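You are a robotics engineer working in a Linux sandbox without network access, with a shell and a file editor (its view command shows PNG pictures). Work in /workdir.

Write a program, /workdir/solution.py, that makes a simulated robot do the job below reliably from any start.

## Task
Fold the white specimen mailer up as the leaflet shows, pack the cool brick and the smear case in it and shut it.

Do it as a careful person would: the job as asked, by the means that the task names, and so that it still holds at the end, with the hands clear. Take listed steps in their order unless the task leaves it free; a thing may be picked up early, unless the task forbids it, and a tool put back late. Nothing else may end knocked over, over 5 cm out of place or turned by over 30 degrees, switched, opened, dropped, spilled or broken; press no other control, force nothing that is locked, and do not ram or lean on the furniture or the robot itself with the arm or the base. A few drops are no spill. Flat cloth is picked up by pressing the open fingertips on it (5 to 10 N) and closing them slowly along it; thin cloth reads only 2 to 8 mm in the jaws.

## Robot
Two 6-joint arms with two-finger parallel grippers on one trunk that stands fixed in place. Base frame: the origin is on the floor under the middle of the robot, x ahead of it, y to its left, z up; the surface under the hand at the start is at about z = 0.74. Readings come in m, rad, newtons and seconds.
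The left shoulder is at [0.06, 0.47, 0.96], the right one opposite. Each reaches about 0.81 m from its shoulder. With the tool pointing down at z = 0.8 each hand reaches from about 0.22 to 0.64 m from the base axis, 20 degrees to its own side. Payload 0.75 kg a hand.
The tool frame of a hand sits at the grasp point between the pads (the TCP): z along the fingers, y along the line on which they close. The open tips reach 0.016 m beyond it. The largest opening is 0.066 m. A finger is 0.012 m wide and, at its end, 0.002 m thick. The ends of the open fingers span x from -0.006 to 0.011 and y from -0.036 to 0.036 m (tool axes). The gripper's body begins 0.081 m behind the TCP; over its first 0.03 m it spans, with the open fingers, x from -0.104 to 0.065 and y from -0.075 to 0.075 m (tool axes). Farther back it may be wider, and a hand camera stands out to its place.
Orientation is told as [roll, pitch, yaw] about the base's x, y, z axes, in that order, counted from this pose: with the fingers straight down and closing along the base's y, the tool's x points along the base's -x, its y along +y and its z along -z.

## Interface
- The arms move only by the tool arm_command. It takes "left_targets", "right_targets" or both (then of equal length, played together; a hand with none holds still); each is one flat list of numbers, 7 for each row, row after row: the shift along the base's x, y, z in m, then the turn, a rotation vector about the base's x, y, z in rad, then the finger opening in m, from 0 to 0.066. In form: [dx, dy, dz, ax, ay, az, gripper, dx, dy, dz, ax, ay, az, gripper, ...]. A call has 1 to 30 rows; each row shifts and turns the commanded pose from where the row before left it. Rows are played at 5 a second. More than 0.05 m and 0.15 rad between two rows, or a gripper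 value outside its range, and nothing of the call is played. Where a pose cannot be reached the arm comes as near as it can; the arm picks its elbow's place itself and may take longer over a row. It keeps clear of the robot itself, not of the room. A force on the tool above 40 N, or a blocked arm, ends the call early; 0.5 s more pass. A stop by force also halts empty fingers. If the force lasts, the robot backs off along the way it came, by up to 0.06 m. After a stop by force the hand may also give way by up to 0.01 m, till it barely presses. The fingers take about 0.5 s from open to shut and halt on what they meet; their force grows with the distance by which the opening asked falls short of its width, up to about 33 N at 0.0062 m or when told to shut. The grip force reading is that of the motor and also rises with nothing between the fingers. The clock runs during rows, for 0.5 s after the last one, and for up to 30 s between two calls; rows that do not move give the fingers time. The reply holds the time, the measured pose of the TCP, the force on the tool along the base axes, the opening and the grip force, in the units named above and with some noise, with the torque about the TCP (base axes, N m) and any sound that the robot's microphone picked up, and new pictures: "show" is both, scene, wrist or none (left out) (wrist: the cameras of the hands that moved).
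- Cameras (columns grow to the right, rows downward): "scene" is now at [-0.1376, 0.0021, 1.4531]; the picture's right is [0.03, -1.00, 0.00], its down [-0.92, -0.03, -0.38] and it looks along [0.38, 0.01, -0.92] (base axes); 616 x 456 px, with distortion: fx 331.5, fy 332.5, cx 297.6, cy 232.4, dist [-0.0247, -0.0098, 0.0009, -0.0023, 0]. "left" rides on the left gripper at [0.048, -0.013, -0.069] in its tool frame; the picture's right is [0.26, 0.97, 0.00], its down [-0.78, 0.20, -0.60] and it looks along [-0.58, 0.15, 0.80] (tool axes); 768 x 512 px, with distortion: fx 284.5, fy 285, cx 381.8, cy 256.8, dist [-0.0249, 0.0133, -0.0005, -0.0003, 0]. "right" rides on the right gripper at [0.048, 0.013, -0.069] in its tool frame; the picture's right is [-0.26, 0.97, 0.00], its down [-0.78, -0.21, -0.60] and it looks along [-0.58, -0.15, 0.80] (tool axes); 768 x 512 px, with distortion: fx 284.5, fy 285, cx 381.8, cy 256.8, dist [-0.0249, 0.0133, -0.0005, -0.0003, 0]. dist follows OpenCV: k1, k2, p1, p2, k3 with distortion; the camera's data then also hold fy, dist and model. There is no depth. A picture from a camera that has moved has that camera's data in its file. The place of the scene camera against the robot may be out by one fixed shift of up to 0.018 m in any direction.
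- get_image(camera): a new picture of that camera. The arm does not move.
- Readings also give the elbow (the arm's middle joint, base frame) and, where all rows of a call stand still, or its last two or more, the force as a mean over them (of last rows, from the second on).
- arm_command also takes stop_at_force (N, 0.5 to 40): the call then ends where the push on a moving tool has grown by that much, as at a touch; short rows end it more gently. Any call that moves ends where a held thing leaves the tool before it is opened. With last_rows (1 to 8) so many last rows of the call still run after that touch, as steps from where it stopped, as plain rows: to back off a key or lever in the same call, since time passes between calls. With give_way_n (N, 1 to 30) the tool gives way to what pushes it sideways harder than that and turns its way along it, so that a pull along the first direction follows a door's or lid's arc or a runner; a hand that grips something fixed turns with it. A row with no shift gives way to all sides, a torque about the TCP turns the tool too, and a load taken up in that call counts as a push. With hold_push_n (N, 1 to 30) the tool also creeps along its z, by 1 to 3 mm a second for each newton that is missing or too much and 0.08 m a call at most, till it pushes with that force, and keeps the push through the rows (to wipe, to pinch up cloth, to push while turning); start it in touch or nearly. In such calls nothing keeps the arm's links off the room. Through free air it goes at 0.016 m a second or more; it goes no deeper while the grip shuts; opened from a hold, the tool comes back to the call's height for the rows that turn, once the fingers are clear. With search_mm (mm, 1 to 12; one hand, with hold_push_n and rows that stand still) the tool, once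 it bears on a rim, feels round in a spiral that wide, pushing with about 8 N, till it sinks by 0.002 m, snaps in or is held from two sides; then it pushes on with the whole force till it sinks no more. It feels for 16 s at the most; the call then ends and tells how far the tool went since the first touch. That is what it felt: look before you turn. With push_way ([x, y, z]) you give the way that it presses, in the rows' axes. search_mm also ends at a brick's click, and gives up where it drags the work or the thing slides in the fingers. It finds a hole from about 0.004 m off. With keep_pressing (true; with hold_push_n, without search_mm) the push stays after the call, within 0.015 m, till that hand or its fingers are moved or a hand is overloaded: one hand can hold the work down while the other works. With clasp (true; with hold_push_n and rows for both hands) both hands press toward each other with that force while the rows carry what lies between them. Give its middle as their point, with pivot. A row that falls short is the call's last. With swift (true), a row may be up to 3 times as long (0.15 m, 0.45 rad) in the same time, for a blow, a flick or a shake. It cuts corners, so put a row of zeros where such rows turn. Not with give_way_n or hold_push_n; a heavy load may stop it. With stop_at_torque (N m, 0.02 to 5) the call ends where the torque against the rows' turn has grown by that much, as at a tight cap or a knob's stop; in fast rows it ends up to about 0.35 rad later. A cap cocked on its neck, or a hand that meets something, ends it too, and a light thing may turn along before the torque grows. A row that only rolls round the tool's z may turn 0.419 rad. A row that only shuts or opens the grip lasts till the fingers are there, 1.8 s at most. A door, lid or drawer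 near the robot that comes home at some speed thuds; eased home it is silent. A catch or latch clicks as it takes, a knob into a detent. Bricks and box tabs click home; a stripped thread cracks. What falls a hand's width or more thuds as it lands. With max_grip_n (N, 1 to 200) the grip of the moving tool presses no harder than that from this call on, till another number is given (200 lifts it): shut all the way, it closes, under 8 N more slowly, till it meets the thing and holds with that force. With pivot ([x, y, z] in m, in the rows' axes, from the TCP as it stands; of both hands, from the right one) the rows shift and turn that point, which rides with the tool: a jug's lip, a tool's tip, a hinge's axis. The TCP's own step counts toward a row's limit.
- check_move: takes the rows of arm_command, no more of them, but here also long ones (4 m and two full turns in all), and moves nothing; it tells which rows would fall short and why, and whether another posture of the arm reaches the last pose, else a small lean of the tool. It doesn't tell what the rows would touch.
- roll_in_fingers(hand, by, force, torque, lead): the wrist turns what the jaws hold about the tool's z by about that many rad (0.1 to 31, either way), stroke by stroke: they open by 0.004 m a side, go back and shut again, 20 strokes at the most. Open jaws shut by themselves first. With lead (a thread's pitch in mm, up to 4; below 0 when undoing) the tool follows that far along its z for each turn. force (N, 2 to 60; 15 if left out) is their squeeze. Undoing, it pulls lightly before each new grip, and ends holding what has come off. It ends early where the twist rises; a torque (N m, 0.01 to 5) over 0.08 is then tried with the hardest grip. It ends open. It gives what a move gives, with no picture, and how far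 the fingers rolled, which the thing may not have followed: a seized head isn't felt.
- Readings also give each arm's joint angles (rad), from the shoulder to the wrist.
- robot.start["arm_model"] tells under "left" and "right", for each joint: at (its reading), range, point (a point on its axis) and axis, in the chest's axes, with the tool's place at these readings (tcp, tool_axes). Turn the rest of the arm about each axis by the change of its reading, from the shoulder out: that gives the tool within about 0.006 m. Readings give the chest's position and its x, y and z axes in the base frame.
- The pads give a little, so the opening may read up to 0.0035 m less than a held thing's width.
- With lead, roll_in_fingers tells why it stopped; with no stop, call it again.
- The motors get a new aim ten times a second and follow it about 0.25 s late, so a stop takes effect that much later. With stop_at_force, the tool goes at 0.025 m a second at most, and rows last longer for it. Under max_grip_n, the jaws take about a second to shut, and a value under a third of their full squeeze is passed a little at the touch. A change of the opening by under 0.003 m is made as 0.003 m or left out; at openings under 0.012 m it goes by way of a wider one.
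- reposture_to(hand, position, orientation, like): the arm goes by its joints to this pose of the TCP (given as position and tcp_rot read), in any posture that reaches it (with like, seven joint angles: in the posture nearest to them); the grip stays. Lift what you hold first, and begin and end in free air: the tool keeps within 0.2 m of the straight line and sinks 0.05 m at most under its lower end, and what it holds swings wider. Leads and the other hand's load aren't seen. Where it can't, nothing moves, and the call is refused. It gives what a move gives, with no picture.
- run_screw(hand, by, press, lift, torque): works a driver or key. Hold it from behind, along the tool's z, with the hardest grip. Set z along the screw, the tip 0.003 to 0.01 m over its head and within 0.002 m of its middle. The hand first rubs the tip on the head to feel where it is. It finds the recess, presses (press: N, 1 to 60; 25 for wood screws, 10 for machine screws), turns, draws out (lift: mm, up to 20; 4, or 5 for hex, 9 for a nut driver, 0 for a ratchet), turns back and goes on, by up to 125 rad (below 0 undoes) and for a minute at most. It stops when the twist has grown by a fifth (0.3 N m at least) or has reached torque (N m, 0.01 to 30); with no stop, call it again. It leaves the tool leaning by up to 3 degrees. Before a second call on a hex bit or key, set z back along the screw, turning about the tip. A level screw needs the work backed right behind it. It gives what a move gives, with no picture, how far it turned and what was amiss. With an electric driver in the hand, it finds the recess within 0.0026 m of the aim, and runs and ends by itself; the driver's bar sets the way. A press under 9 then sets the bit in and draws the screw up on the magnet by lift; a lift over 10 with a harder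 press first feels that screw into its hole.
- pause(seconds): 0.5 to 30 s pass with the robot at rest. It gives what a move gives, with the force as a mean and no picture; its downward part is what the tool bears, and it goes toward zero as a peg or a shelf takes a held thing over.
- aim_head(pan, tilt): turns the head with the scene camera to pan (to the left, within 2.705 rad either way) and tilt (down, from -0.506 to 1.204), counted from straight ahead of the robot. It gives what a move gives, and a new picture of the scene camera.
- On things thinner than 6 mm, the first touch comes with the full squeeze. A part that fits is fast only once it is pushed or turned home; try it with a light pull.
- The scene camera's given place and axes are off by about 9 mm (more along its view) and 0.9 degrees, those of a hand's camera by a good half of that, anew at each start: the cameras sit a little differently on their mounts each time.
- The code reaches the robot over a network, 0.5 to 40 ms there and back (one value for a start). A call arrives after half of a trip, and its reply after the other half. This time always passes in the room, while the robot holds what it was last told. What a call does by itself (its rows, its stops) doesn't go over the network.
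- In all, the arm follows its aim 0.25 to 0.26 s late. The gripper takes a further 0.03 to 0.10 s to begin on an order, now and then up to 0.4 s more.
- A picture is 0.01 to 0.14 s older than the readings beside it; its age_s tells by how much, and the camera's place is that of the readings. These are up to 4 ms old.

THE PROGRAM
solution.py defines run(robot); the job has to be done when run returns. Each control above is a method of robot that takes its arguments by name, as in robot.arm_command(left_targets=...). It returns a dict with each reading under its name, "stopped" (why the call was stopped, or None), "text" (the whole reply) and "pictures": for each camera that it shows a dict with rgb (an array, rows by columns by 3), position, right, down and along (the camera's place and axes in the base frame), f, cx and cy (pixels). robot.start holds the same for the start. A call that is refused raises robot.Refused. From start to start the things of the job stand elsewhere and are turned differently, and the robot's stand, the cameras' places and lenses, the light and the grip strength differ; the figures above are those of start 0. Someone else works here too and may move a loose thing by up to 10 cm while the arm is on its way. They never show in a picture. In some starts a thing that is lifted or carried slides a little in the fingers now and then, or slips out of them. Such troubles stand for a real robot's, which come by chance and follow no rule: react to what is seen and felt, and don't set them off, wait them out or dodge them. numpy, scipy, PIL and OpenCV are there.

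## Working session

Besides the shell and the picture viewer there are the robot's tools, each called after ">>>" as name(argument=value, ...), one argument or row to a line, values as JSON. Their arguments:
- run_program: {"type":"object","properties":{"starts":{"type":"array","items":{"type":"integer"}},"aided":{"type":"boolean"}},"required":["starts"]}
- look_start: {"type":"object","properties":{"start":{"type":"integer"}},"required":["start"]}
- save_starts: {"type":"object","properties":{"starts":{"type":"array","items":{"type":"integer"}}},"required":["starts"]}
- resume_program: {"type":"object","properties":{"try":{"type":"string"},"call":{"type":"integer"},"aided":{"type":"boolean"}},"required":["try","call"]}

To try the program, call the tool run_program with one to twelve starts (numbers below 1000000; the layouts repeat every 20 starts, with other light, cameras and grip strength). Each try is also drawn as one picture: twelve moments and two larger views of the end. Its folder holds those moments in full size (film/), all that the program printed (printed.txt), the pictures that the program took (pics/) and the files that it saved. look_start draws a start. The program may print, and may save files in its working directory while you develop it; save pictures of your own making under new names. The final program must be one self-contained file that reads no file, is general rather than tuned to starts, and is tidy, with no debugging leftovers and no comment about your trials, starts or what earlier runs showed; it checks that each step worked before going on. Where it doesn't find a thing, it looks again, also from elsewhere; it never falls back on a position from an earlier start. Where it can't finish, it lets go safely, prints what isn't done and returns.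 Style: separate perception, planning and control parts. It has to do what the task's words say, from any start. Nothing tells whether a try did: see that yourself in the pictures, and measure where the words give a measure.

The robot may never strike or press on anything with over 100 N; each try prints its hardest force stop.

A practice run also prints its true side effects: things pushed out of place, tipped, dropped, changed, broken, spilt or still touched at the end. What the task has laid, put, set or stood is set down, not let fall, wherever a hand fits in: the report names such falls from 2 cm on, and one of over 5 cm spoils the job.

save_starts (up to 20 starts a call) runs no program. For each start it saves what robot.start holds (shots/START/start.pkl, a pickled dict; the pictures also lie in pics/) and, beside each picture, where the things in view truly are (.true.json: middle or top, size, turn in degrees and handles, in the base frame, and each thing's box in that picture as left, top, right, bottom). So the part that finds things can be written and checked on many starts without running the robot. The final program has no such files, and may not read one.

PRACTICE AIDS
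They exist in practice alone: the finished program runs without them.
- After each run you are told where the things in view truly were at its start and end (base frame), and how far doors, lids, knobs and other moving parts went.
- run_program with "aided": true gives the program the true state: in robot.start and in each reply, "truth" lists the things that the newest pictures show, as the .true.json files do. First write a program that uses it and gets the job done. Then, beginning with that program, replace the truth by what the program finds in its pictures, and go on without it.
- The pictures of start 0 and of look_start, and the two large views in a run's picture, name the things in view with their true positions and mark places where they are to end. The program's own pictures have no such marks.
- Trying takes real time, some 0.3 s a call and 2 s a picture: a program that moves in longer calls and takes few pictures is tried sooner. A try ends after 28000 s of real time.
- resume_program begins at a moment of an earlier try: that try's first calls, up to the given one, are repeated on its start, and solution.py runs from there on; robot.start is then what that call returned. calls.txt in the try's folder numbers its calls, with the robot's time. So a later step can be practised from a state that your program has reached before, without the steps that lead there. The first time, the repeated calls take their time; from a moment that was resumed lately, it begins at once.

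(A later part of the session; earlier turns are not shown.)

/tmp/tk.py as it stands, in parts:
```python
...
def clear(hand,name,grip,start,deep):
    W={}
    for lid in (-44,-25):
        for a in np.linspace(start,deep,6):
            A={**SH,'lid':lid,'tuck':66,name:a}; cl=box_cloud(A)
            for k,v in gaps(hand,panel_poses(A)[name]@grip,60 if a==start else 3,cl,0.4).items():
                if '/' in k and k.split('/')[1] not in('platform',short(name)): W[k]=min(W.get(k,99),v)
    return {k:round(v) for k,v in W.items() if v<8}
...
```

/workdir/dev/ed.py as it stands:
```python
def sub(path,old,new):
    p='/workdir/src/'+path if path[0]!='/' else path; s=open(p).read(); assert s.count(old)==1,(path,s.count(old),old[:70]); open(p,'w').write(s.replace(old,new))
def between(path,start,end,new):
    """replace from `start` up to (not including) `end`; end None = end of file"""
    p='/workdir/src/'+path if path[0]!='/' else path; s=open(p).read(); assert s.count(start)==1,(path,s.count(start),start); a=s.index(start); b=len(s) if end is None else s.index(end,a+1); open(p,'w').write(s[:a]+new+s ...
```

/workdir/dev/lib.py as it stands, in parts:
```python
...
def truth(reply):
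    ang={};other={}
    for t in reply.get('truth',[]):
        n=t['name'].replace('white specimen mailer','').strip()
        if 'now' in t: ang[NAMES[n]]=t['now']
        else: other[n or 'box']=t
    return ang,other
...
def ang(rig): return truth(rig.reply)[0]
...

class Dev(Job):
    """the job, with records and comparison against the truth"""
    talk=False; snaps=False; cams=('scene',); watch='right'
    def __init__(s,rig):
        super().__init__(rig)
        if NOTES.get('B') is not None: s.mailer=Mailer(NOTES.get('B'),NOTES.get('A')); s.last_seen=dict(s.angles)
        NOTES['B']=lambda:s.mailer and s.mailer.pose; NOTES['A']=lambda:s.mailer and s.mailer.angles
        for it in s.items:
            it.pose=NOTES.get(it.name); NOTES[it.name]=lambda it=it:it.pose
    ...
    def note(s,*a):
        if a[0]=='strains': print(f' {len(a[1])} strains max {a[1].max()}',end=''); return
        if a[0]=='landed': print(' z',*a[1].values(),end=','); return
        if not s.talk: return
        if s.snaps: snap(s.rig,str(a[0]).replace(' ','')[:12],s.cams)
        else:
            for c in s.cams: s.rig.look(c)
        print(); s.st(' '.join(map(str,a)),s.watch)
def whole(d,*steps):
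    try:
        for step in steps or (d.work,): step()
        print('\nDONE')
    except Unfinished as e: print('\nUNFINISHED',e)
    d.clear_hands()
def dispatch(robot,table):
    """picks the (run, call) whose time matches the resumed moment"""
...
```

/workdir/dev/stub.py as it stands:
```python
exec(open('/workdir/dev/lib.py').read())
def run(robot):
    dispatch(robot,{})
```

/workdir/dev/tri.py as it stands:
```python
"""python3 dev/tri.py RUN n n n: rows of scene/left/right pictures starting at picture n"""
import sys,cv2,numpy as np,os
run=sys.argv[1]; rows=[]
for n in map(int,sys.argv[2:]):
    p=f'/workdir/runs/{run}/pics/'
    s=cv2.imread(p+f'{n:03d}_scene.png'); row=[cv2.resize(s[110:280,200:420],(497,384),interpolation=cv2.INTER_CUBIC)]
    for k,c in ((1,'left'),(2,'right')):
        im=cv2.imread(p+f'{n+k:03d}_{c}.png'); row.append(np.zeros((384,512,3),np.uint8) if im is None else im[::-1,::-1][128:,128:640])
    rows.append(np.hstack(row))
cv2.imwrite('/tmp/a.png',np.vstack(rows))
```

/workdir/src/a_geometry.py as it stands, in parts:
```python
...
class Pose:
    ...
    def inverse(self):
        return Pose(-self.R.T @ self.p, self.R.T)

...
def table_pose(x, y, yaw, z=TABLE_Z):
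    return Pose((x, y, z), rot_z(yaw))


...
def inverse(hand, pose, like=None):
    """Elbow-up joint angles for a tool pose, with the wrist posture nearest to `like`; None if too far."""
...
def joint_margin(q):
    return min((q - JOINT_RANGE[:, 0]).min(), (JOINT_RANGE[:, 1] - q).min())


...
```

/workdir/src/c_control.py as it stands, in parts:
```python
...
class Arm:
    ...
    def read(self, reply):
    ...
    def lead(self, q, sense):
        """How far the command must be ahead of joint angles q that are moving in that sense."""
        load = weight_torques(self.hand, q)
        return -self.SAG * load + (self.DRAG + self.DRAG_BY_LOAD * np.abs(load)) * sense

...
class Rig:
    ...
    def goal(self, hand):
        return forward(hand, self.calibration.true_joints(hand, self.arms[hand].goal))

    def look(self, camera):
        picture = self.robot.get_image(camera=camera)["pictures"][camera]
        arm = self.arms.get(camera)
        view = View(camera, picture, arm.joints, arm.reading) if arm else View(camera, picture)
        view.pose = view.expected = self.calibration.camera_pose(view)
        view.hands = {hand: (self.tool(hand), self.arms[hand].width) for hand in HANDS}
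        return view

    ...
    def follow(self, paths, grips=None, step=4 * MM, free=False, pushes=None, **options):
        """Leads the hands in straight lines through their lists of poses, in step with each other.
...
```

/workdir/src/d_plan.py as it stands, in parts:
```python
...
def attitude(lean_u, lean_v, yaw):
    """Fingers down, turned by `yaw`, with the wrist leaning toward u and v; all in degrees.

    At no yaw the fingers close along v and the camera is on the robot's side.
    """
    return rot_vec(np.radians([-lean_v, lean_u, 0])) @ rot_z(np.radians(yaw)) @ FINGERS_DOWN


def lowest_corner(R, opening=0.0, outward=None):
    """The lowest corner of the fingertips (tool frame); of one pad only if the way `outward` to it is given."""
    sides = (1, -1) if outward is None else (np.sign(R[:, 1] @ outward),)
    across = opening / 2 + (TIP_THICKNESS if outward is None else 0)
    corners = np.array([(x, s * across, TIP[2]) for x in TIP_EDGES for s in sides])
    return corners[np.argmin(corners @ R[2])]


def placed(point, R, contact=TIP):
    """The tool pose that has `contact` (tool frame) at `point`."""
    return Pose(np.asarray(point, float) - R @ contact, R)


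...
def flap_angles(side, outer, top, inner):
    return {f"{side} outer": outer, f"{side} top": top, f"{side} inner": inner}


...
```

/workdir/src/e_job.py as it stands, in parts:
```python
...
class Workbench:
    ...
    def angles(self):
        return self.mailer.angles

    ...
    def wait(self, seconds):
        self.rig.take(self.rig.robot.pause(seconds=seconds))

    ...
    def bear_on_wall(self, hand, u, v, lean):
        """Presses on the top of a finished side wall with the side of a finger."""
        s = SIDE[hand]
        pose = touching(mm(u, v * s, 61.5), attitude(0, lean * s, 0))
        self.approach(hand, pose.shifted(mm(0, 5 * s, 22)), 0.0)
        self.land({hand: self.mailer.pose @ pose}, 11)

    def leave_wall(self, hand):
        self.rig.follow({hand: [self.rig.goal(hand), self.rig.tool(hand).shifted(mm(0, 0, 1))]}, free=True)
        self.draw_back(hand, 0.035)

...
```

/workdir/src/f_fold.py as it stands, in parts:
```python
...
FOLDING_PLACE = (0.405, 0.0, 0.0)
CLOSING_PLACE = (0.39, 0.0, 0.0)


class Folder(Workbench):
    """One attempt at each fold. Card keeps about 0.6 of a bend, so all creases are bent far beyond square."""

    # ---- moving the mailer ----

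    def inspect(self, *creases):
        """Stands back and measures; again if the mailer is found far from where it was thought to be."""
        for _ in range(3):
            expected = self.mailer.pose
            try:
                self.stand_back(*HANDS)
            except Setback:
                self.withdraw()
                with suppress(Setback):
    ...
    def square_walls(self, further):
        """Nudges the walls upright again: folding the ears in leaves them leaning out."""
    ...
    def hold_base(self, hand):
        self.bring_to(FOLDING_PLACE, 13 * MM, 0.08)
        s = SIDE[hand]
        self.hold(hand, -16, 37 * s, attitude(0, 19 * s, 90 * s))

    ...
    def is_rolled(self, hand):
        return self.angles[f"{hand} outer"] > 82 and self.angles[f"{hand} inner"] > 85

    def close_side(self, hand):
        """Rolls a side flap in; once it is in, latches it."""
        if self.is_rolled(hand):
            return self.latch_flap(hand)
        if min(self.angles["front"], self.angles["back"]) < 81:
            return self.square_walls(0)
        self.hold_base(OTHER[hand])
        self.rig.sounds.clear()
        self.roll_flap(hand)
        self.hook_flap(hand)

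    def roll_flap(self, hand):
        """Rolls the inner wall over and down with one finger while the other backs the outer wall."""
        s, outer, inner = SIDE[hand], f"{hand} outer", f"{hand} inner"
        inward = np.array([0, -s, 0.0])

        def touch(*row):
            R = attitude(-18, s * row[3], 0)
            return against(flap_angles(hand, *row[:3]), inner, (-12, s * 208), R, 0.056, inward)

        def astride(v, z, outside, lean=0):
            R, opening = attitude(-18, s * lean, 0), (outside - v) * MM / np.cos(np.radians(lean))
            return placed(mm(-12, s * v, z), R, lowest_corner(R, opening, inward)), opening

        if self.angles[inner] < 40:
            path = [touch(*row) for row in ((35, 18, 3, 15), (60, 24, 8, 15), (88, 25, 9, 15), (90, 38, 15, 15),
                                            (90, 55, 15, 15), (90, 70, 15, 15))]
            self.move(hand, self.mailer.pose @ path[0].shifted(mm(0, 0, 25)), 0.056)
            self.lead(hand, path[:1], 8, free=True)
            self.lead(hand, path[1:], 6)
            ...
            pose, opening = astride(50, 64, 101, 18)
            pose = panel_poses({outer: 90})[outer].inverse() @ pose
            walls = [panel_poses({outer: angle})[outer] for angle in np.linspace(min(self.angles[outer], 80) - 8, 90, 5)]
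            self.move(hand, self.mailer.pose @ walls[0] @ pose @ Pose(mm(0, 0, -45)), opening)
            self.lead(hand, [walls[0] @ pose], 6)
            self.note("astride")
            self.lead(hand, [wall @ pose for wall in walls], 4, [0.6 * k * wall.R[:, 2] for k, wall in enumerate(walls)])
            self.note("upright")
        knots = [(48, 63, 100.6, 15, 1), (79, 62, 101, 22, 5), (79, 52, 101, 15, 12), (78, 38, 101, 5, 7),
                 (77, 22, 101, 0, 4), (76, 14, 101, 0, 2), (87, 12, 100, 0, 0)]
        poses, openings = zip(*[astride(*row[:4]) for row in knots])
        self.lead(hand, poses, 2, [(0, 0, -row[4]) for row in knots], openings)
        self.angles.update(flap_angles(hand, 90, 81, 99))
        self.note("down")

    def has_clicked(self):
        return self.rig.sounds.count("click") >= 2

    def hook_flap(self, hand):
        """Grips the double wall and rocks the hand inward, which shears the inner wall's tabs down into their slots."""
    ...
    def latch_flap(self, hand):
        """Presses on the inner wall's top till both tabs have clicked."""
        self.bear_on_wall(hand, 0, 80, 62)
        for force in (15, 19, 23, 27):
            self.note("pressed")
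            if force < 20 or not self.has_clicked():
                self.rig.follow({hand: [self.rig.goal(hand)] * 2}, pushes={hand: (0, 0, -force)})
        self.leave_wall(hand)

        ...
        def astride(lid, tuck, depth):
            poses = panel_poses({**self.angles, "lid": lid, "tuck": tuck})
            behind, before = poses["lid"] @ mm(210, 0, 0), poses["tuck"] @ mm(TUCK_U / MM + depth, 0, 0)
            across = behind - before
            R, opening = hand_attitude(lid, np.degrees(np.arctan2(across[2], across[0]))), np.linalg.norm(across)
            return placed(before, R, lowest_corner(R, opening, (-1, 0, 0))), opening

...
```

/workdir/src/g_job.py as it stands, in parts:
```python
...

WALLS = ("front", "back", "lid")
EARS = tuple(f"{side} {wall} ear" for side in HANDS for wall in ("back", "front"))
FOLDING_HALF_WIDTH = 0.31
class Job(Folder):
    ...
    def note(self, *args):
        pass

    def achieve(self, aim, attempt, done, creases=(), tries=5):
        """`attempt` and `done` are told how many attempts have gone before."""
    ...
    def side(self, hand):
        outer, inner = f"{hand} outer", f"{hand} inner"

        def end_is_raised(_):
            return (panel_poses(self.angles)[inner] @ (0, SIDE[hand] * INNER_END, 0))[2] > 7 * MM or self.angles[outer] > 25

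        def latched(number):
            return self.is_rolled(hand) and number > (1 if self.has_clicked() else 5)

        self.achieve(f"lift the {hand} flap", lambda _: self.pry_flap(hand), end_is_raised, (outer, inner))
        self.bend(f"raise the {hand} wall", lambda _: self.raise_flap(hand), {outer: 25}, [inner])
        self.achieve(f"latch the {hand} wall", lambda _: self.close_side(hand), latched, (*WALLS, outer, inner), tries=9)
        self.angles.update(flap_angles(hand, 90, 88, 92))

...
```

>>> resume_program(
  try="089_start127",
  call=348,
  aided=true,
)

```text
start 127: the program ran to its end; ended at 970 s after 65 calls; force stops 0; side effects: none; picture: runs/092_start127/film.png
truly, at the start (base frame, m): white specimen mailer middle [0.318, -0.129, 0.741], turned -88.0 degrees; cool brick middle [0.271, 0.16, 0.748], turned 122.0 degrees; white specimen mailer inside top [0.322, -0.129, 0.743], turned -88.0 degrees; smear case middle [0.465, -0.397, 0.748], turned 137.0 degrees; white specimen mailer left outer wall middle [0.314, -0.002, 0.741], turned to -0.0 degrees (shut 90.0, open 0.0); white specimen mailer left wall top middle [0.313, 0.03, 0.741], turned to 0.0 degrees (shut 90.0, open 0.0); white specimen mailer left front ear middle [0.23, -0.012, 0.741], turned to -0.0 degrees (shut 90.0, open 0.0); white specimen mailer left inner wall middle [0.312, 0.062, 0.741], turned to 0.0 degrees (shut 90.0, open 0.0); white specimen mailer left back ear middle [0.398, -0.007, 0.741], turned to 0.0 degrees (shut 90.0, open 0.0); white specimen mailer front wall middle [0.232, -0.132, 0.741], turned to 0.0 degrees (shut 90.0, open 0.0); white specimen mailer back wall middle [0.403, -0.127, 0.741], turned to -0.0 degrees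 (shut 90.0, open 0.0); white specimen mailer left lid wing middle [0.485, -0.016, 0.741], turned to 0.0 degrees (shut 90.0, open 0.0); white specimen mailer lid middle [0.487, -0.124, 0.741], turned to -0.0 degrees (shut 90.0, open 0.0); white specimen mailer right front ear middle [0.237, -0.252, 0.741], turned to -0.0 degrees (shut 90.0, open 0.0); white specimen mailer right outer wall middle [0.321, -0.257, 0.741], turned to -0.0 degrees (shut 90.0, open 0.0); white specimen mailer right inner wall middle [0.323, -0.321, 0.741], turned to 0.0 degrees (shut 90.0, open 0.0)
truly, at the end (base frame, m): white specimen mailer middle [0.41, 0.003, 0.741], turned -88.0 degrees; cool brick middle [0.366, 0.437, 0.748], turned 90.0 degrees; white specimen mailer inside top [0.414, 0.003, 0.743], turned -88.0 degrees; smear case middle [0.465, -0.397, 0.748], turned 137.0 degrees; white specimen mailer right wall top middle [0.413, -0.093, 0.8], turned to 80.7 degrees (shut 90.0, open 0.0); white specimen mailer right inner wall middle [0.413, -0.089, 0.772], turned to 98.5 degrees (shut 90.0, open 0.0); white specimen mailer right outer wall middle [0.413, -0.096, 0.771], turned to 89.6 degrees (shut 90.0, open 0.0); white specimen mailer right front ear middle [0.38, -0.094, 0.77], turned to 89.5 degrees (shut 90.0, open 0.0); white specimen mailer right back ear middle [0.446, -0.091, 0.77], turned to 89.5 degrees (shut 90.0, open 0.0); white specimen mailer right lid wing middle [0.502, -0.102, 0.847], turned to 1.3 degrees (shut 90.0, open 0.0); white specimen mailer front wall middle [0.352, 0.0, 0.77], turned to 87.5 degrees (shut 90.0, open 0.0); white specimen mailer lid middle [0.498, 0.006, 0.846], turned to -29.8 degrees (shut 90.0, open 0.0); white specimen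 mailer back wall middle [0.467, 0.005, 0.771], turned to 87.4 degrees (shut 90.0, open 0.0); white specimen mailer left front ear middle [0.373, 0.097, 0.77], turned to 88.6 degrees (shut 90.0, open 0.0); white specimen mailer left lid wing middle [0.494, 0.114, 0.847], turned to -0.1 degrees (shut 90.0, open 0.0); white specimen mailer tuck flap middle [0.541, 0.008, 0.913], turned to -0.4 degrees (shut 90.0, open 0.0)
truly, parts that move: white specimen mailer left outer wall turns from 90 (shut) to 0 (open) degrees: -0 at the start, -0 to 0.1 on the way, 0.1 at the end; white specimen mailer left wall top turns from 90 (shut) to 0 (open) degrees: 0 at the start, -0.3 to 0 on the way, -0.2 at the end; white specimen mailer left front ear turns from 90 (shut) to 0 (open) degrees: -0 at the start, -0 to 88.6 on the way, 88.6 at the end; white specimen mailer left inner wall turns from 90 (shut) to 0 (open) degrees: 0 at the start, 0 to 0.3 on the way, 0.3 at the end; white specimen mailer left back ear turns from 90 (shut) to 0 (open) degrees: 0 at the start, 0 to 91.6 on the way, 91.6 at the end; white specimen mailer front wall turns from 90 (shut) to 0 (open) degrees: 0 at the start, 0 to 87.5 on the way, 87.5 at the end; white specimen mailer back wall turns from 90 (shut) to 0 (open) degrees: -0 at the start, -0 to 87.4 on the way, 87.4 at the end; white specimen mailer left lid wing turns from 90 (shut) to 0 (open) degrees: 0 at the start, -0.1 to 0 on the way, -0.1 at the end
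resumed ('089_start127', 348)
 z -0.5,
#358 level [-10.1 -75.9  63.9] F[-3. -5.  2.] w56.0 back=85.7 front=79.7 LBE=91.6 LFE=88.6 RBE=90.9 RFE=91.0 RI=43.8 RO=90.5 RT=41.2 RW=1.4 n12 [407, -3, 741] -89.0 

#361 48 64 100.6 15 1 1 [ -8.7 -73.3  59. ] F[-5. -8.  3.] w54.0 RBE=98.7 RFE=93.1 RI=44.7 RT=45.9 n12 [407, -3, 741] -89.0 

#364 66 64 100 38 2 2 [ -5.  -82.   54.5] F[ 1. -3.  4.] w44.2 RBE=102.3 RFE=94.6 RI=42.2 n12 [407, -3, 741] -89.0 
 <365 rslip>
#368 80 62 100 60 3 3 [ -2.9 -89.6  48.2] F[ 2. -1.  5.] w40.6 RBE=96.7 RFE=93.3 RI=38.9 RT=53.5 n12 [407, -3, 741] -89.0 

#371 80 56 100 60 10 3 [ -4.  -90.   39.6] F[-1. -2. 13.] w41.2 front=80.4 RBE=90.6 RFE=94.8 RI=48.4 RT=71.7 n12 [407, -3, 741] -89.0 

#374 80 54 104 60 18 2 [ -4.4 -90.7  34.8] F[-1.  1. 21.] w47.9 RI=49.6 RT=76.0 n12 [407, -3, 741] -89.0 

#377 waited 6 [ -5.2 -90.7  31.5] F[ 2.  5. 18.] w47.6 front=83.0 RFE=89.0 RI=46.2 RO=87.6 RT=85.7 n12 [407, -3, 741] -89.0 

#380 80 54 101 56 12 1 [ -6.1 -90.2  35.7] F[6. 6. 3.] w38.1 RT=86.6 n12 [407, -3, 741] -89.0 
 <381 rslip>
#384 79 44 101 35 8 1 [ -7.9 -90.8  35.1] F[ 3.  3. -1.] w25.2 front=84.0 RBE=89.4 RI=59.6 RO=88.5 RT=90.6 n12 [408, -3, 741] -89.0 

#387 79 32 101 22 4 [ -9.1 -90.3  27.2] F[-1.  0.  2.] w24.1 RI=63.5 RT=92.8 n12 [408, -3, 741] -89.0 

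#390 77 18 101 10 2 [ -6.8 -88.8  17.6] F[-3. -5.  3.] w24.1 front=85.0 RI=66.6 RT=94.4 n12 [408, -3, 741] -89.0 

#393 76 14 101 0 2 [ -6.8 -88.4  15.8] F[-2. -5.  1.] w24.6  n12 [408, -3, 741] -89.0 
 <394 rslip>
#397 87 12 100 0 0 [ -4.7 -93.4  16. ] F[ 3.  4. -2.] w13.7 RI=106.5 RO=89.6 RT=69.8 n12 [409, -3, 741] -89.0 

#400 88 12 99 0 0 [ -4.4 -94.1  15.7] F[4. 5. 1.] w11.8  n12 [409, -3, 741] -89.0 

#404 gripped [ -4.7 -95.5  35. ] F[ 2.  2. -2.] w8.4 RI=110.2 n12 [408, -3, 742] -89.0 
 <408 click, click>
#410 rocked [ -5.3 -98.4  32.8] F[-2. -5. 13.] w16.8 front=83.4 lid=-29.6 RFE=90.0 RI=99.6 RO=90.5 RT=80.8 n12 [408, -2, 741] -89.0
```

```bash
cd /workdir && ls runs/088_start112/pics | grep png | tr '\n' ' ' | sed 's/.png//g' | cut -c650-1300; echo; awk 'NR>=312 && NR<=412' runs/088_start112/calls.txt | awk '{printf "%s:%s%.0f ", $1, substr($4,1,1),$2-t; t=$2}'
```

```text
ene 316_scene 317_left 318_right 320_scene 334_scene 335_left 336_right 338_scene 352_scene 353_left 354_right 356_scene 376_scene 377_left 378_right 380_scene 416_scene 417_left 418_right 420_scene 430_scene 431_left 432_right 434_scene 444_scene 445_left 446_right 448_scene 461_scene 462_left 463_right 465_scene 475_scene 476_left 477_right 479_scene 493_scene 494_left 495_right 497_scene 511_scene 512_left 513_right 515_scene 534_scene 535_left 536_right 538_scene 547_scene 548_left 549_right 551_left 556_scene 557_right 559_scene 565_left 567_scene 568_left 569_right 571_right 576_scene 577_left 579_scene 585_right 587_scene 588_left 589_r

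312:a818 313:a2 314:g0 315:g0 316:g0 317:a25 318:g0 319:a2 320:a2 321:a3 322:a1 323:a6 324:a1 325:a7 326:a4 327:a2 328:a2 329:a2 330:a5 331:a1 332:a6 333:a1 334:a1 335:a2 336:a3 337:g0 338:g0 339:g0 340:a15 341:g0 342:a2 343:a2 344:a2 345:a2 346:a3 347:a7 348:a4 349:a1 350:a2 351:a2 352:a5 353:a1 354:a6 355:a1 356:a2 357:a3 358:a1 359:a6 360:a1 361:a1 362:a3 363:a1 364:a6 365:a1 366:a1 367:a3 368:a1 369:a6 370:a1 371:a2 372:a3 373:a2 374:a2 375:a3 376:g0 377:g0 378:g0 379:a12 380:g0 381:a1 382:a2 383:a1 384:a1 385:a1 386:a1 387:a1 388:a2 389:a2 390:g0 391:g0 392:g0 393:a12 394:g0 395:a1 396:a1 397:a1 398:a1 399:a1 400:a1 401:a1 402:a2 403:a2 404:g0 405:g0 406:g0 407:a12 408:g0 409:a1 410:a2 411:a1 412:a1 
```

```bash
cd /workdir && python3 dev/tri.py 088_start112 376 416 430
```

```text
(no output)
```

View /tmp/a.png

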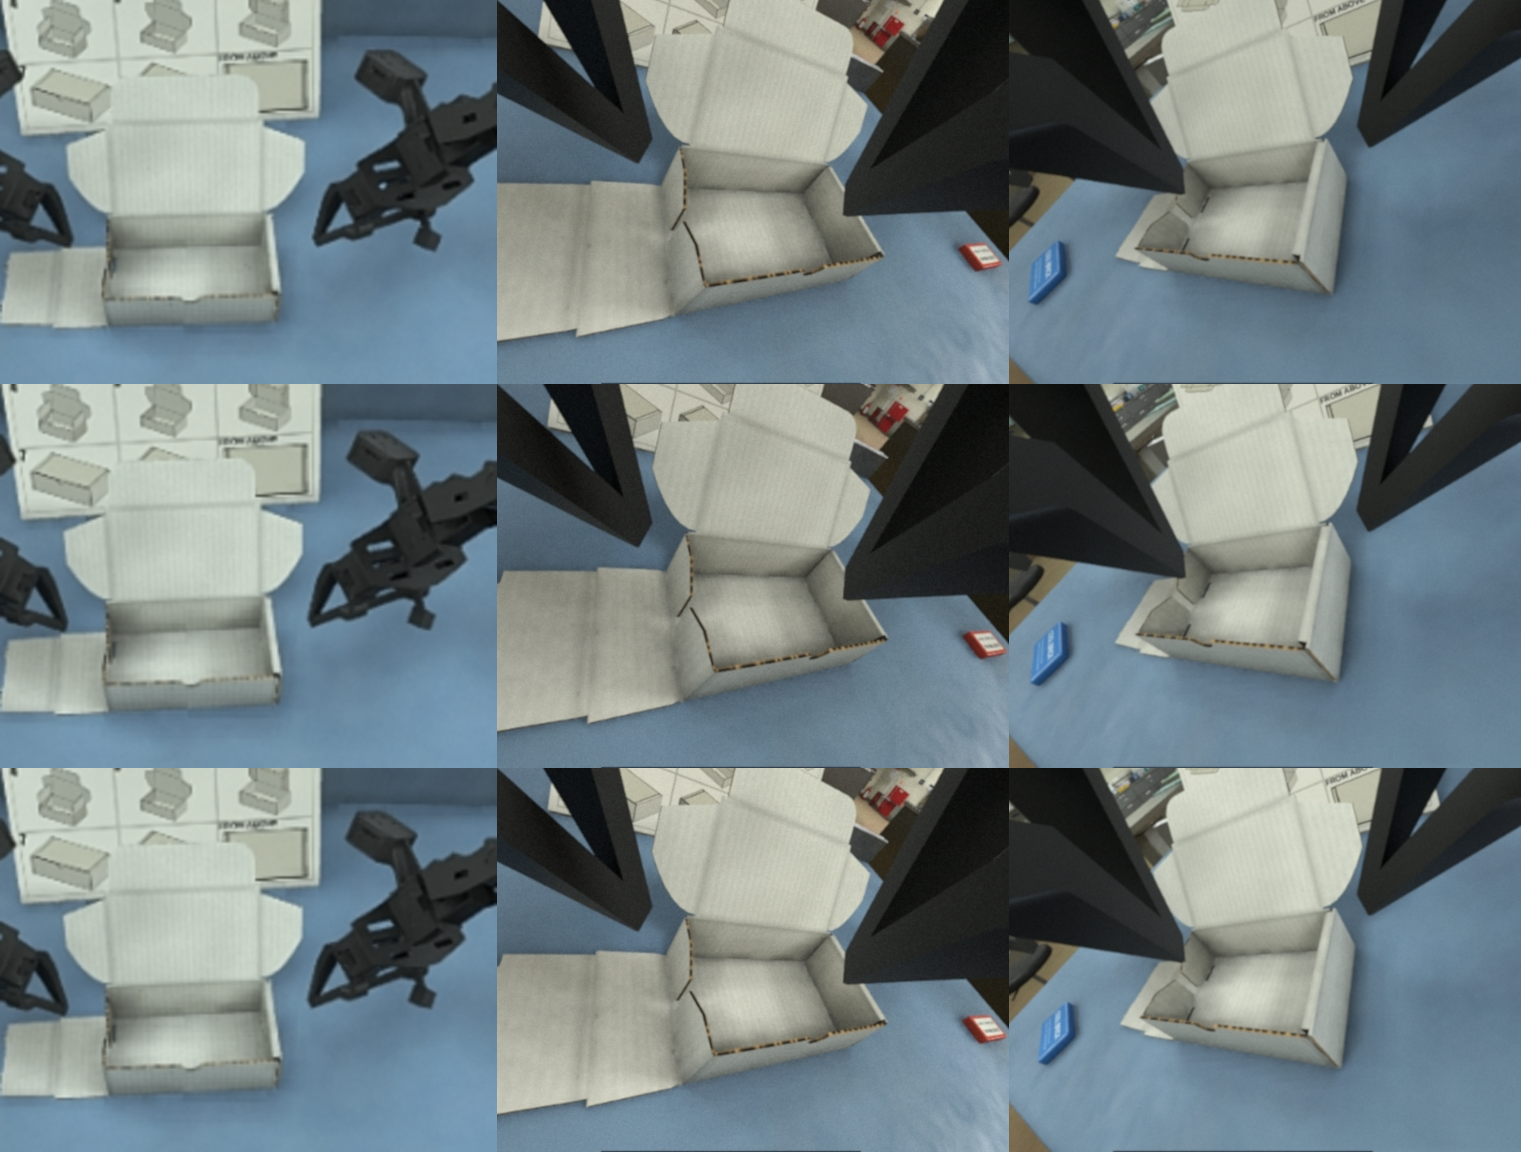

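```bash
cd /workdir && python3 - <<'E'
exec(open('dev/ed.py').read())
sub('f_fold.py','''        return self.angles[f"{hand} outer"] > 82 and self.angles[f"{hand} inner"] > 85
''','''        return self.angles[f"{hand} outer"] > 82 and (self.has_clicked() or self.angles[f"{hand} inner"] > 85)
''')
sub('g_job.py','''        self.achieve(f"latch the {hand} wall"''','''        self.rig.sounds.clear()
        self.achieve(f"latch the {hand} wall"''')
sub('f_fold.py','''        """Rolls the inner wall over and down with one finger while the other backs the outer wall."""
''','''        """Rolls the inner wall over and down with one finger while the other backs the outer wall.

        On the way the finger presses the wall's narrow top square, which would else lift the tabs off their slots.
        """
''')
between('f_fold.py','        knots = [(48, 63, 100.6, 15, 1), (79, 62, 101, 22, 5)','        self.angles.update(flap_angles(hand, 90, 81, 99))','''        roll([(48, 63, 100.6, 15, 1, 0), (66, 63, 100, 38, 2, 1), (80, 61, 100, 60, 3, 3), (80, 56, 100, 60, 10, 3),
              (80, 54, 104, 60, 16, 2)])
        self.wait(5)
        self.note("squared")
        roll([(80, 52, 102, 54, 12, 1), (79, 44, 101, 35, 8, 1), (79, 32, 101, 22, 4, 0)])
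        self.wait(3)
        self.note("half")
        roll([(77, 18, 101, 10, 2, 0), (76, 14, 101, 0, 2, 0), (87, 12, 100, 0, 0, 0)])
''')
sub('f_fold.py','''lowest_corner(R, opening, inward)), opening

        if self.angles[inner] < 40:''','''lowest_corner(R, opening, inward)), opening

        def roll(knots):
            poses, openings = zip(*[astride(*row[:4]) for row in knots])
            self.lead(hand, poses, 2, [push * inward - (0, 0, weight) for *_, weight, push in knots], openings)

        if self.angles[inner] < 40:''')
between('f_fold.py','        for force in (15, 19, 23, 27):','        self.leave_wall(hand)','''        for force in (14, 17, 20, 23, 26):
            self.note("pressed")
            if self.rig.arms[hand].force[2] > 27 or (force > 20 and self.has_clicked()):
                break
            self.rig.follow({hand: [self.rig.goal(hand)] * 3}, pushes={hand: np.outer((2, 1, 0), (0, 0, 1)) - (0, 0, force)})
''')
E
cp dev/stub.py solution.py; python3 dev/dry.py 2>&1 | grep -E "hand|platform|leaflet|table|margin|pitch|reach |dry|Error|line|UNF|DONE"; cat dev/edge.sh
```

```text
  ! hold:204 land:181 left platform 5
  ! land:184 press:178 left platform 4
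  ! crease_front:164 lift_off:228 left platform 4
  ! roll_flap:378 roll:360 right pitch 0.19 body/RI=0 cam/RI=-4
  ! roll_flap:382 roll:360 right pitch 0.16 body/RI=-7 cam/RI=-4
  ! roll_flap:378 roll:360 left pitch 0.19 body/LI=0 cam/LI=-4
  ! roll_flap:382 roll:360 left pitch 0.16 body/LI=-7 cam/LI=-4
  ! <lambda>:83 shut_lid:546 left platform -2
DONE
dry ok 388 calls 11.4 s
#!/bin/bash
# dry runs with the mailer at the rim of what bring_to lets pass
cd /workdir; seq 0 15 | OMP_NUM_THREADS=1 xargs -P2 -I{} sh -c 'SEED={} python3 dev/dry.py > /tmp/edge{}.txt 2>&1'
for i in $(seq 0 15); do grep -E "body|lump|cam|wrist|hand|platform|leaflet|table|margin|pitch|reach |Error|line|UNF" /tmp/edge$i.txt | sed "s/^/$i /"; done
```

```bash
cd /workdir && sed -n '/^def attitude/,/^def /p' src/*.py | head -20; cat > /tmp/t.py <<'E'
import os; os.chdir('/tmp')
exec(open('/workdir/dev/lib.py').read())
hand='right'; s=-1; inward=np.array([0,1,0.])
for ul in (-30,-18,-10,0,8):
    out=[]
    for v,z,o,lean in ((66,63,100,38),(80,61,100,50),(80,61,100,60),(80,54,104,60)):
        R,op=attitude(ul,s*lean,0),(o-v)*MM/np.cos(np.radians(lean)); P=placed(mm(-12,s*v,z),R,lowest_corner(R,op,inward))
        qs=[inverse(hand,table_pose(0.405+dx,dy,a)@P) for dx in (-.012,.012) for dy in (-.012,.012) for a in (-.08,.08)]
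        out.append(f"{lean}: p{min(abs(q[4]) for q in qs):.2f} m{min(joint_margin(q) for q in qs):.2f} q3 {qs[0][3]:.2f}" if all(q is not None for q in qs) else 'none')
    print(ul,*out,sep=' | ')
E
python3 /tmp/t.py
```

```text
def attitude(lean_u, lean_v, yaw):
    """Fingers down, turned by `yaw`, with the wrist leaning toward u and v; all in degrees.

    At no yaw the fingers close along v and the camera is on the robot's side.
    """
    return rot_vec(np.radians([-lean_v, lean_u, 0])) @ rot_z(np.radians(yaw)) @ FINGERS_DOWN


def lowest_corner(R, opening=0.0, outward=None):
-30 | 38: p0.26 m-0.07 q3 -3.04 | 50: p0.59 m0.08 q3 2.91 | 60: p0.85 m0.21 q3 2.79 | 60: p0.87 m0.21 q3 2.79
-18 | 38: p0.18 m0.65 q3 2.16 | 50: p0.49 m0.61 q3 2.41 | 60: p0.76 m0.52 q3 2.44 | 60: p0.78 m0.49 q3 2.45
-10 | 38: p0.29 m0.62 q3 1.49 | 50: p0.52 m0.58 q3 2.04 | 60: p0.75 m0.50 q3 2.19 | 60: p0.77 m0.47 q3 2.20
0 | 38: p0.48 m0.58 q3 1.21 | 50: p0.61 m0.55 q3 1.71 | 60: p0.81 m0.47 q3 1.93 | 60: p0.82 m0.44 q3 1.95
8 | 38: p0.66 m0.52 q3 1.09 | 50: p0.73 m0.49 q3 1.49 | 60: p0.88 m0.42 q3 1.73 | 60: p0.89 m0.40 q3 1.75
```

```bash
cd /workdir && python3 - <<'E'
exec(open('dev/ed.py').read())
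sub('f_fold.py','''            R, opening = attitude(-18, s * lean, 0), (outside - v) * MM / np.cos(np.radians(lean))
''','''            R = attitude(np.interp(lean, (10, 25), (-18, -10)), s * lean, 0)
            opening = (outside - v) * MM / np.cos(np.radians(lean))
''')
sub('f_fold.py','''        self.wait(5)
        self.note("squared")''','''        self.angles.update(flap_angles(hand, 52, 45, 55))
        self.wait(5)
        self.note("squared")''')
E
python3 dev/dry.py 2>&1 | grep -E "roll|dry|Error|line|UNF|DONE"; cat dev/clear.py | head -50
```

```text
  ! roll_flap:379 roll:361 right body/RI=4 cam/RI=-11
  ! roll_flap:379 roll:361 left body/LI=3 cam/LI=-11
DONE
dry ok 388 calls 10.8 s
"""Offline clearance checks (mm)."""
from scipy.spatial import ConvexHull
from functools import lru_cache
def _box(x,y,z): return np.array([(a,b,c) for a in x for b in y for c in z],float)
def _part(P):
    h=ConvexHull(P); eq=np.unique(h.equations.round(6),axis=0)
    E={tuple(sorted((s[i],s[(i+1)%3]))) for s in h.simplices for i in range(3)}
    pts=np.vstack([P[a]+np.linspace(0,1,int(np.linalg.norm(P[a]-P[b])/12)+2)[:,None]*(P[b]-P[a]) for a,b in E])
    return eq,P[h.vertices],np.unique(pts.round(1),axis=0)
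@lru_cache(None)
def hand_parts(hand,w):
    h=w/2; parts={}
    for s,n in ((1,'f+'),(-1,'f-')):
        P=np.vstack([_box((-2,9),(h,h+2),(16.5,)),_box((-17,17),(h,h+20),(-20,)),_box((-24,25),(h,h+30),(-40,)),_box((-25,25),(h,h+40),(-81,))])*(1,s,1)
        parts[n]=_part(P)
    parts['body']=_part(_box((-35,22),(-75,75),(-81,-120)))
    parts['lump']=_part(np.vstack([_box((-120,-57),(-21,21),(-87,-135)),_box((-30,),(-21,21),(-100,-135))]))
    c=-13*SIDE[hand]
    parts['cam']=_part(np.vstack([_box((36,65),(c-16,c+16),(-62,-110)),_box((20,),(c-16,c+16),(-81,-110))]))
    parts['wrist']=_part(_box((-38,38),(-38,38),(-120,-235)))
    return parts
def _cloud(panel):
    o=panel.outline*1000; lo,hi=o.min(0),o.max(0)
    g=np.stack(np.meshgrid(np.arange(lo[0]+3,hi[0],9),np.arange(lo[1]+3,hi[1],9)),-1).reshape(-1,2); g=g[inside_polygon(o,g)]
    rim=np.vstack([a+np.linspace(0,1,int(np.linalg.norm(b-a)/4)+2)[:,None]*(b-a) for a,b in zip(o,np.roll(o,-1,0))])
    P=np.vstack([g,rim]); return np.c_[P,np.full(len(P),1.4)]
CLOUD={n:_cloud(p) for n,p in PANELS.items()}
_names=np.concatenate([[n]*len(c) for n,c in CLOUD.items()])
def box_cloud(angles):
    P=panel_poses(angles); return np.vstack([c@P[n].R.T+P[n].p*1000 for n,c in CLOUD.items()])
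def _mm(pose): return Pose(pose.p*1000,pose.R)
def gaps(hand,pose,w,cloud,X,touch=(),other=None,yaw=0,floor_ok=True):
    """pose in the box frame; returns {label: gap mm}. touch: panels the fingers may touch."""
    T=_mm(pose); L=T.inverse()@cloud; out={}
    near=np.linalg.norm(L-(0,0,-90),axis=1)<200; L=L[near]; N=_names[near]
    B=table_pose(X*1000,0,np.radians(yaw),740)
    for n,(eq,V,S) in hand_parts(hand,round(w)).items():
        d=(L@eq[:,:3].T+eq[:,3]).max(1)-1.4
        if n[0]=='f': d=np.where(np.isin(N,touch),99,d)
        if len(d): k=d.argmin(); out[f'{n}/{short(N[k])}']=d[k]
        W=B@(T@S)
        if not(n[0]=='f' and floor_ok): out[f'{n}/table']=W[:,2].min()-740
        out[f'{n}/platform']=np.maximum(W[:,0]-186,W[:,2]-833).min()-15
        if other:
            O=_mm(other[1]).inverse()@T; Q=O@S
            out[f'{n}/hand']=min((Q@e[:,:3].T+e[:,3]).max(1).min() for e,_,_ in hand_parts(OTHER[hand],round(other[2])).values())-10
    q=inverse(hand,table_pose(X,0,np.radians(yaw))@pose)
    if q is None: out['reach']=-50
    else:
        wr=(table_pose(X,0,np.radians(yaw))@pose)@np.array([0,0,-0.2])
```

```bash
cd /workdir && cp -r src snaps/s078 && python3 - <<'E'
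exec(open('dev/ed.py').read())
sub('/workdir/dev/lib.py',"        if not s.talk: return\n","""        if a[0] in BRIEF and 'truth' in s.rig.robot.start:
            h='left' if s.angles['left outer']>20 else 'right'; s.rig.look(h); A=ang(s.rig) or truth(s.rig.robot.last)[0]; A=truth(s.rig.robot.last)[0]
            print(f" {a[0]}",'/'.join(f"{A.get(h+' '+k,np.nan):.0f}" for k in ('outer','top','inner')),f"F{s.rig.arms[h].force[2]:.0f}",end=','); return
        if not s.talk: return
""")
sub('/workdir/dev/lib.py',"class Dev(Job):","BRIEF=('squared','half','gripped')\nclass Dev(Job):")
E
cat > solution.py <<'E'
exec(open('/workdir/dev/lib.py').read())
def x(d):
    whole(d,lambda:d.side('right'),lambda:d.side('left'))
def run(robot):
    dispatch(robot,{('089_start127',348):x,('089_start127',403):x})
E
```

```text
(no output)
```

>>> resume_program(
  try="089_start127",
  call=403,
  aided=true,
)

```text
start 127: the program ran to its end; ended at 2003 s after 368 calls; force stops 0; side effects: none; picture: runs/093_start127/film.png
truly, at the start (base frame, m): white specimen mailer middle [0.318, -0.129, 0.741], turned -88.0 degrees; cool brick middle [0.271, 0.16, 0.748], turned 122.0 degrees; white specimen mailer inside top [0.322, -0.129, 0.743], turned -88.0 degrees; smear case middle [0.465, -0.397, 0.748], turned 137.0 degrees; white specimen mailer left outer wall middle [0.314, -0.002, 0.741], turned to -0.0 degrees (shut 90.0, open 0.0); white specimen mailer left wall top middle [0.313, 0.03, 0.741], turned to 0.0 degrees (shut 90.0, open 0.0); white specimen mailer left front ear middle [0.23, -0.012, 0.741], turned to -0.0 degrees (shut 90.0, open 0.0); white specimen mailer left inner wall middle [0.312, 0.062, 0.741], turned to 0.0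 degrees (shut 90.0, open 0.0); white specimen mailer left back ear middle [0.398, -0.007, 0.741], turned to 0.0 degrees (shut 90.0, open 0.0); white specimen mailer front wall middle [0.232, -0.132, 0.741], turned to 0.0 degrees (shut 90.0, open 0.0); white specimen mailer back wall middle [0.403, -0.127, 0.741], turned to -0.0 degrees (shut 90.0, open 0.0); white specimen mailer left lid wing middle [0.485, -0.016, 0.741], turned to 0.0 degrees (shut 90.0, open 0.0); white specimen mailer lid middle [0.487, -0.124, 0.741], turned to -0.0 degrees (shut 90.0, open 0.0); white specimen mailer right front ear middle [0.237, -0.252, 0.741], turned to -0.0 degrees (shut 90.0, open 0.0); white specimen mailer right outer wall middle [0.321, -0.257, 0.741], turned to -0.0 degrees (shut 90.0, open 0.0); white specimen mailer right inner wall middle [0.323, -0.321, 0.741], turned to 0.0 degrees (shut 90.0, open 0.0)
truly, at the end (base frame, m): white specimen mailer middle [0.41, -0.009, 0.741], turned -91.0 degrees; cool brick middle [0.366, 0.437, 0.748], turned 90.0 degrees; white specimen mailer inside top [0.414, -0.009, 0.743], turned -91.0 degrees; smear case middle [0.465, -0.397, 0.748], turned 137.0 degrees; white specimen mailer right wall top middle [0.408, -0.104, 0.8], turned to 76.0 degrees (shut 90.0, open 0.0); white specimen mailer right lid wing middle [0.494, -0.119, 0.847], turned to 1.3 degrees (shut 90.0, open 0.0); white specimen mailer left wall top middle [0.413, 0.086, 0.799], turned to 93.3 degrees (shut 90.0, open 0.0); white specimen mailer left lid wing middle [0.5, 0.097, 0.847], turned to -0.1 degrees (shut 90.0, open 0.0); white specimen mailer right outer wall middle [0.408, -0.107, 0.771], turned to 89.7 degrees (shut 90.0, open 0.0); white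 specimen mailer left front ear middle [0.381, 0.087, 0.769], turned to 89.5 degrees (shut 90.0, open 0.0); white specimen mailer right inner wall middle [0.408, -0.1, 0.773], turned to 103.1 degrees (shut 90.0, open 0.0); white specimen mailer left outer wall middle [0.413, 0.09, 0.771], turned to 89.5 degrees (shut 90.0, open 0.0); white specimen mailer right back ear middle [0.44, -0.105, 0.77], turned to 89.5 degrees (shut 90.0, open 0.0); white specimen mailer left inner wall middle [0.413, 0.082, 0.771], turned to 85.9 degrees (shut 90.0, open 0.0)
truly, parts that move: white specimen mailer left outer wall turns from 90 (shut) to 0 (open) degrees: -0 at the start, -0 to 90.4 on the way, 89.5 at the end; white specimen mailer left wall top turns from 90 (shut) to 0 (open) degrees: 0 at the start, -0.4 to 100.3 on the way, 93.3 at the end; white specimen mailer left front ear turns from 90 (shut) to 0 (open) degrees: -0 at the start, -0 to 90 on the way, 89.5 at the end; white specimen mailer left inner wall turns from 90 (shut) to 0 (open) degrees: 0 at the start, 0 to 108.7 on the way, 85.9 at the end; white specimen mailer left back ear turns from 90 (shut) to 0 (open) degrees: 0 at the start, 0 to 91.6 on the way, 89.5 at the end; white specimen mailer front wall turns from 90 (shut) to 0 (open) degrees: 0 at the start, 0 to 92.4 on the way, 89.4 at the end; white specimen mailer back wall turns from 90 (shut) to 0 (open) degrees: -0 at the start, -0 to 89.2 on the way, 89.2 at the end; white specimen mailer left lid wing turns from 90 (shut) to 0 (open) degrees: 0 at the start, -0.1 to 0 on the way, -0.1 at the end
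resumed ('089_start127', 403)

@403 latch right wall: z -0.3, squared 85/55/80 F14, <415 rslip> half 89/54/105 F3, gripped 90/61/118 F1, #450 417 21 -3° front=83 back=82 lid=-33 RO=52 RI=61;
@450 latch right wall AGAIN: z -0.5 0.1, #462 406 -3 1° c0.65; z -0.4, squared 85/48/86 F15, half 89/57/106 F1, gripped 90/60/119 F-2, #509 414 6 -3° front=83 back=82 lid=-33 RO=52 RI=61;
@509 latch right wall AGAIN: z -0.2, squared 85/56/78 F14, half 89/57/103 F2, gripped 90/60/119 F0, #556 419 14 -9° front=83 back=81 lid=-33 RO=51 RI=52;
@556 latch right wall AGAIN: z -0.5 0.1, #568 404 -3 -2° c0.83; z -0.2, squared 86/57/78 F16, half 89/59/102 F2, gripped 90/63/117 F0, #615 413 3 -7° front=83 back=81 lid=-33 RO=52 RI=63;
@615 latch right wall AGAIN: z -0.4 0.2, #627 405 -10 -1° c0.82; z -0.2, #647 405 -6 -1° front=87 back=87 lid=-28 RO=42 RI=54;
@647 latch right wall AGAIN: z -0.5, squared 85/60/76 F16, half 89/58/104 F3, gripped 90/65/115 F-0, <670 click, click> #677 410 1 -0° front=87 back=87 lid=-30 RO=90 RI=103;
@677 lift left flap: z 0.1, z 0.8, #695 401 -4 -4° LO=5 LI=1;
@695 raise left wall: z 0.1, #713 396 -5 -6° LO=50 LI=11;
@713 latch left wall: #725 408 1 -0°; z 0.2, squared 90/100/23 F16, <738 lslip> half 90/99/57 F4, gripped 90/72/108 F-1, <749 click, click> #756 408 -4 -1° front=89 back=90 lid=-32 LO=89 LI=99;
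@756 latch left wall AGAIN: z -3.2, #769 408 -4 -1° front=89 back=90 lid=-32 LO=89 LI=81;
DONE
```

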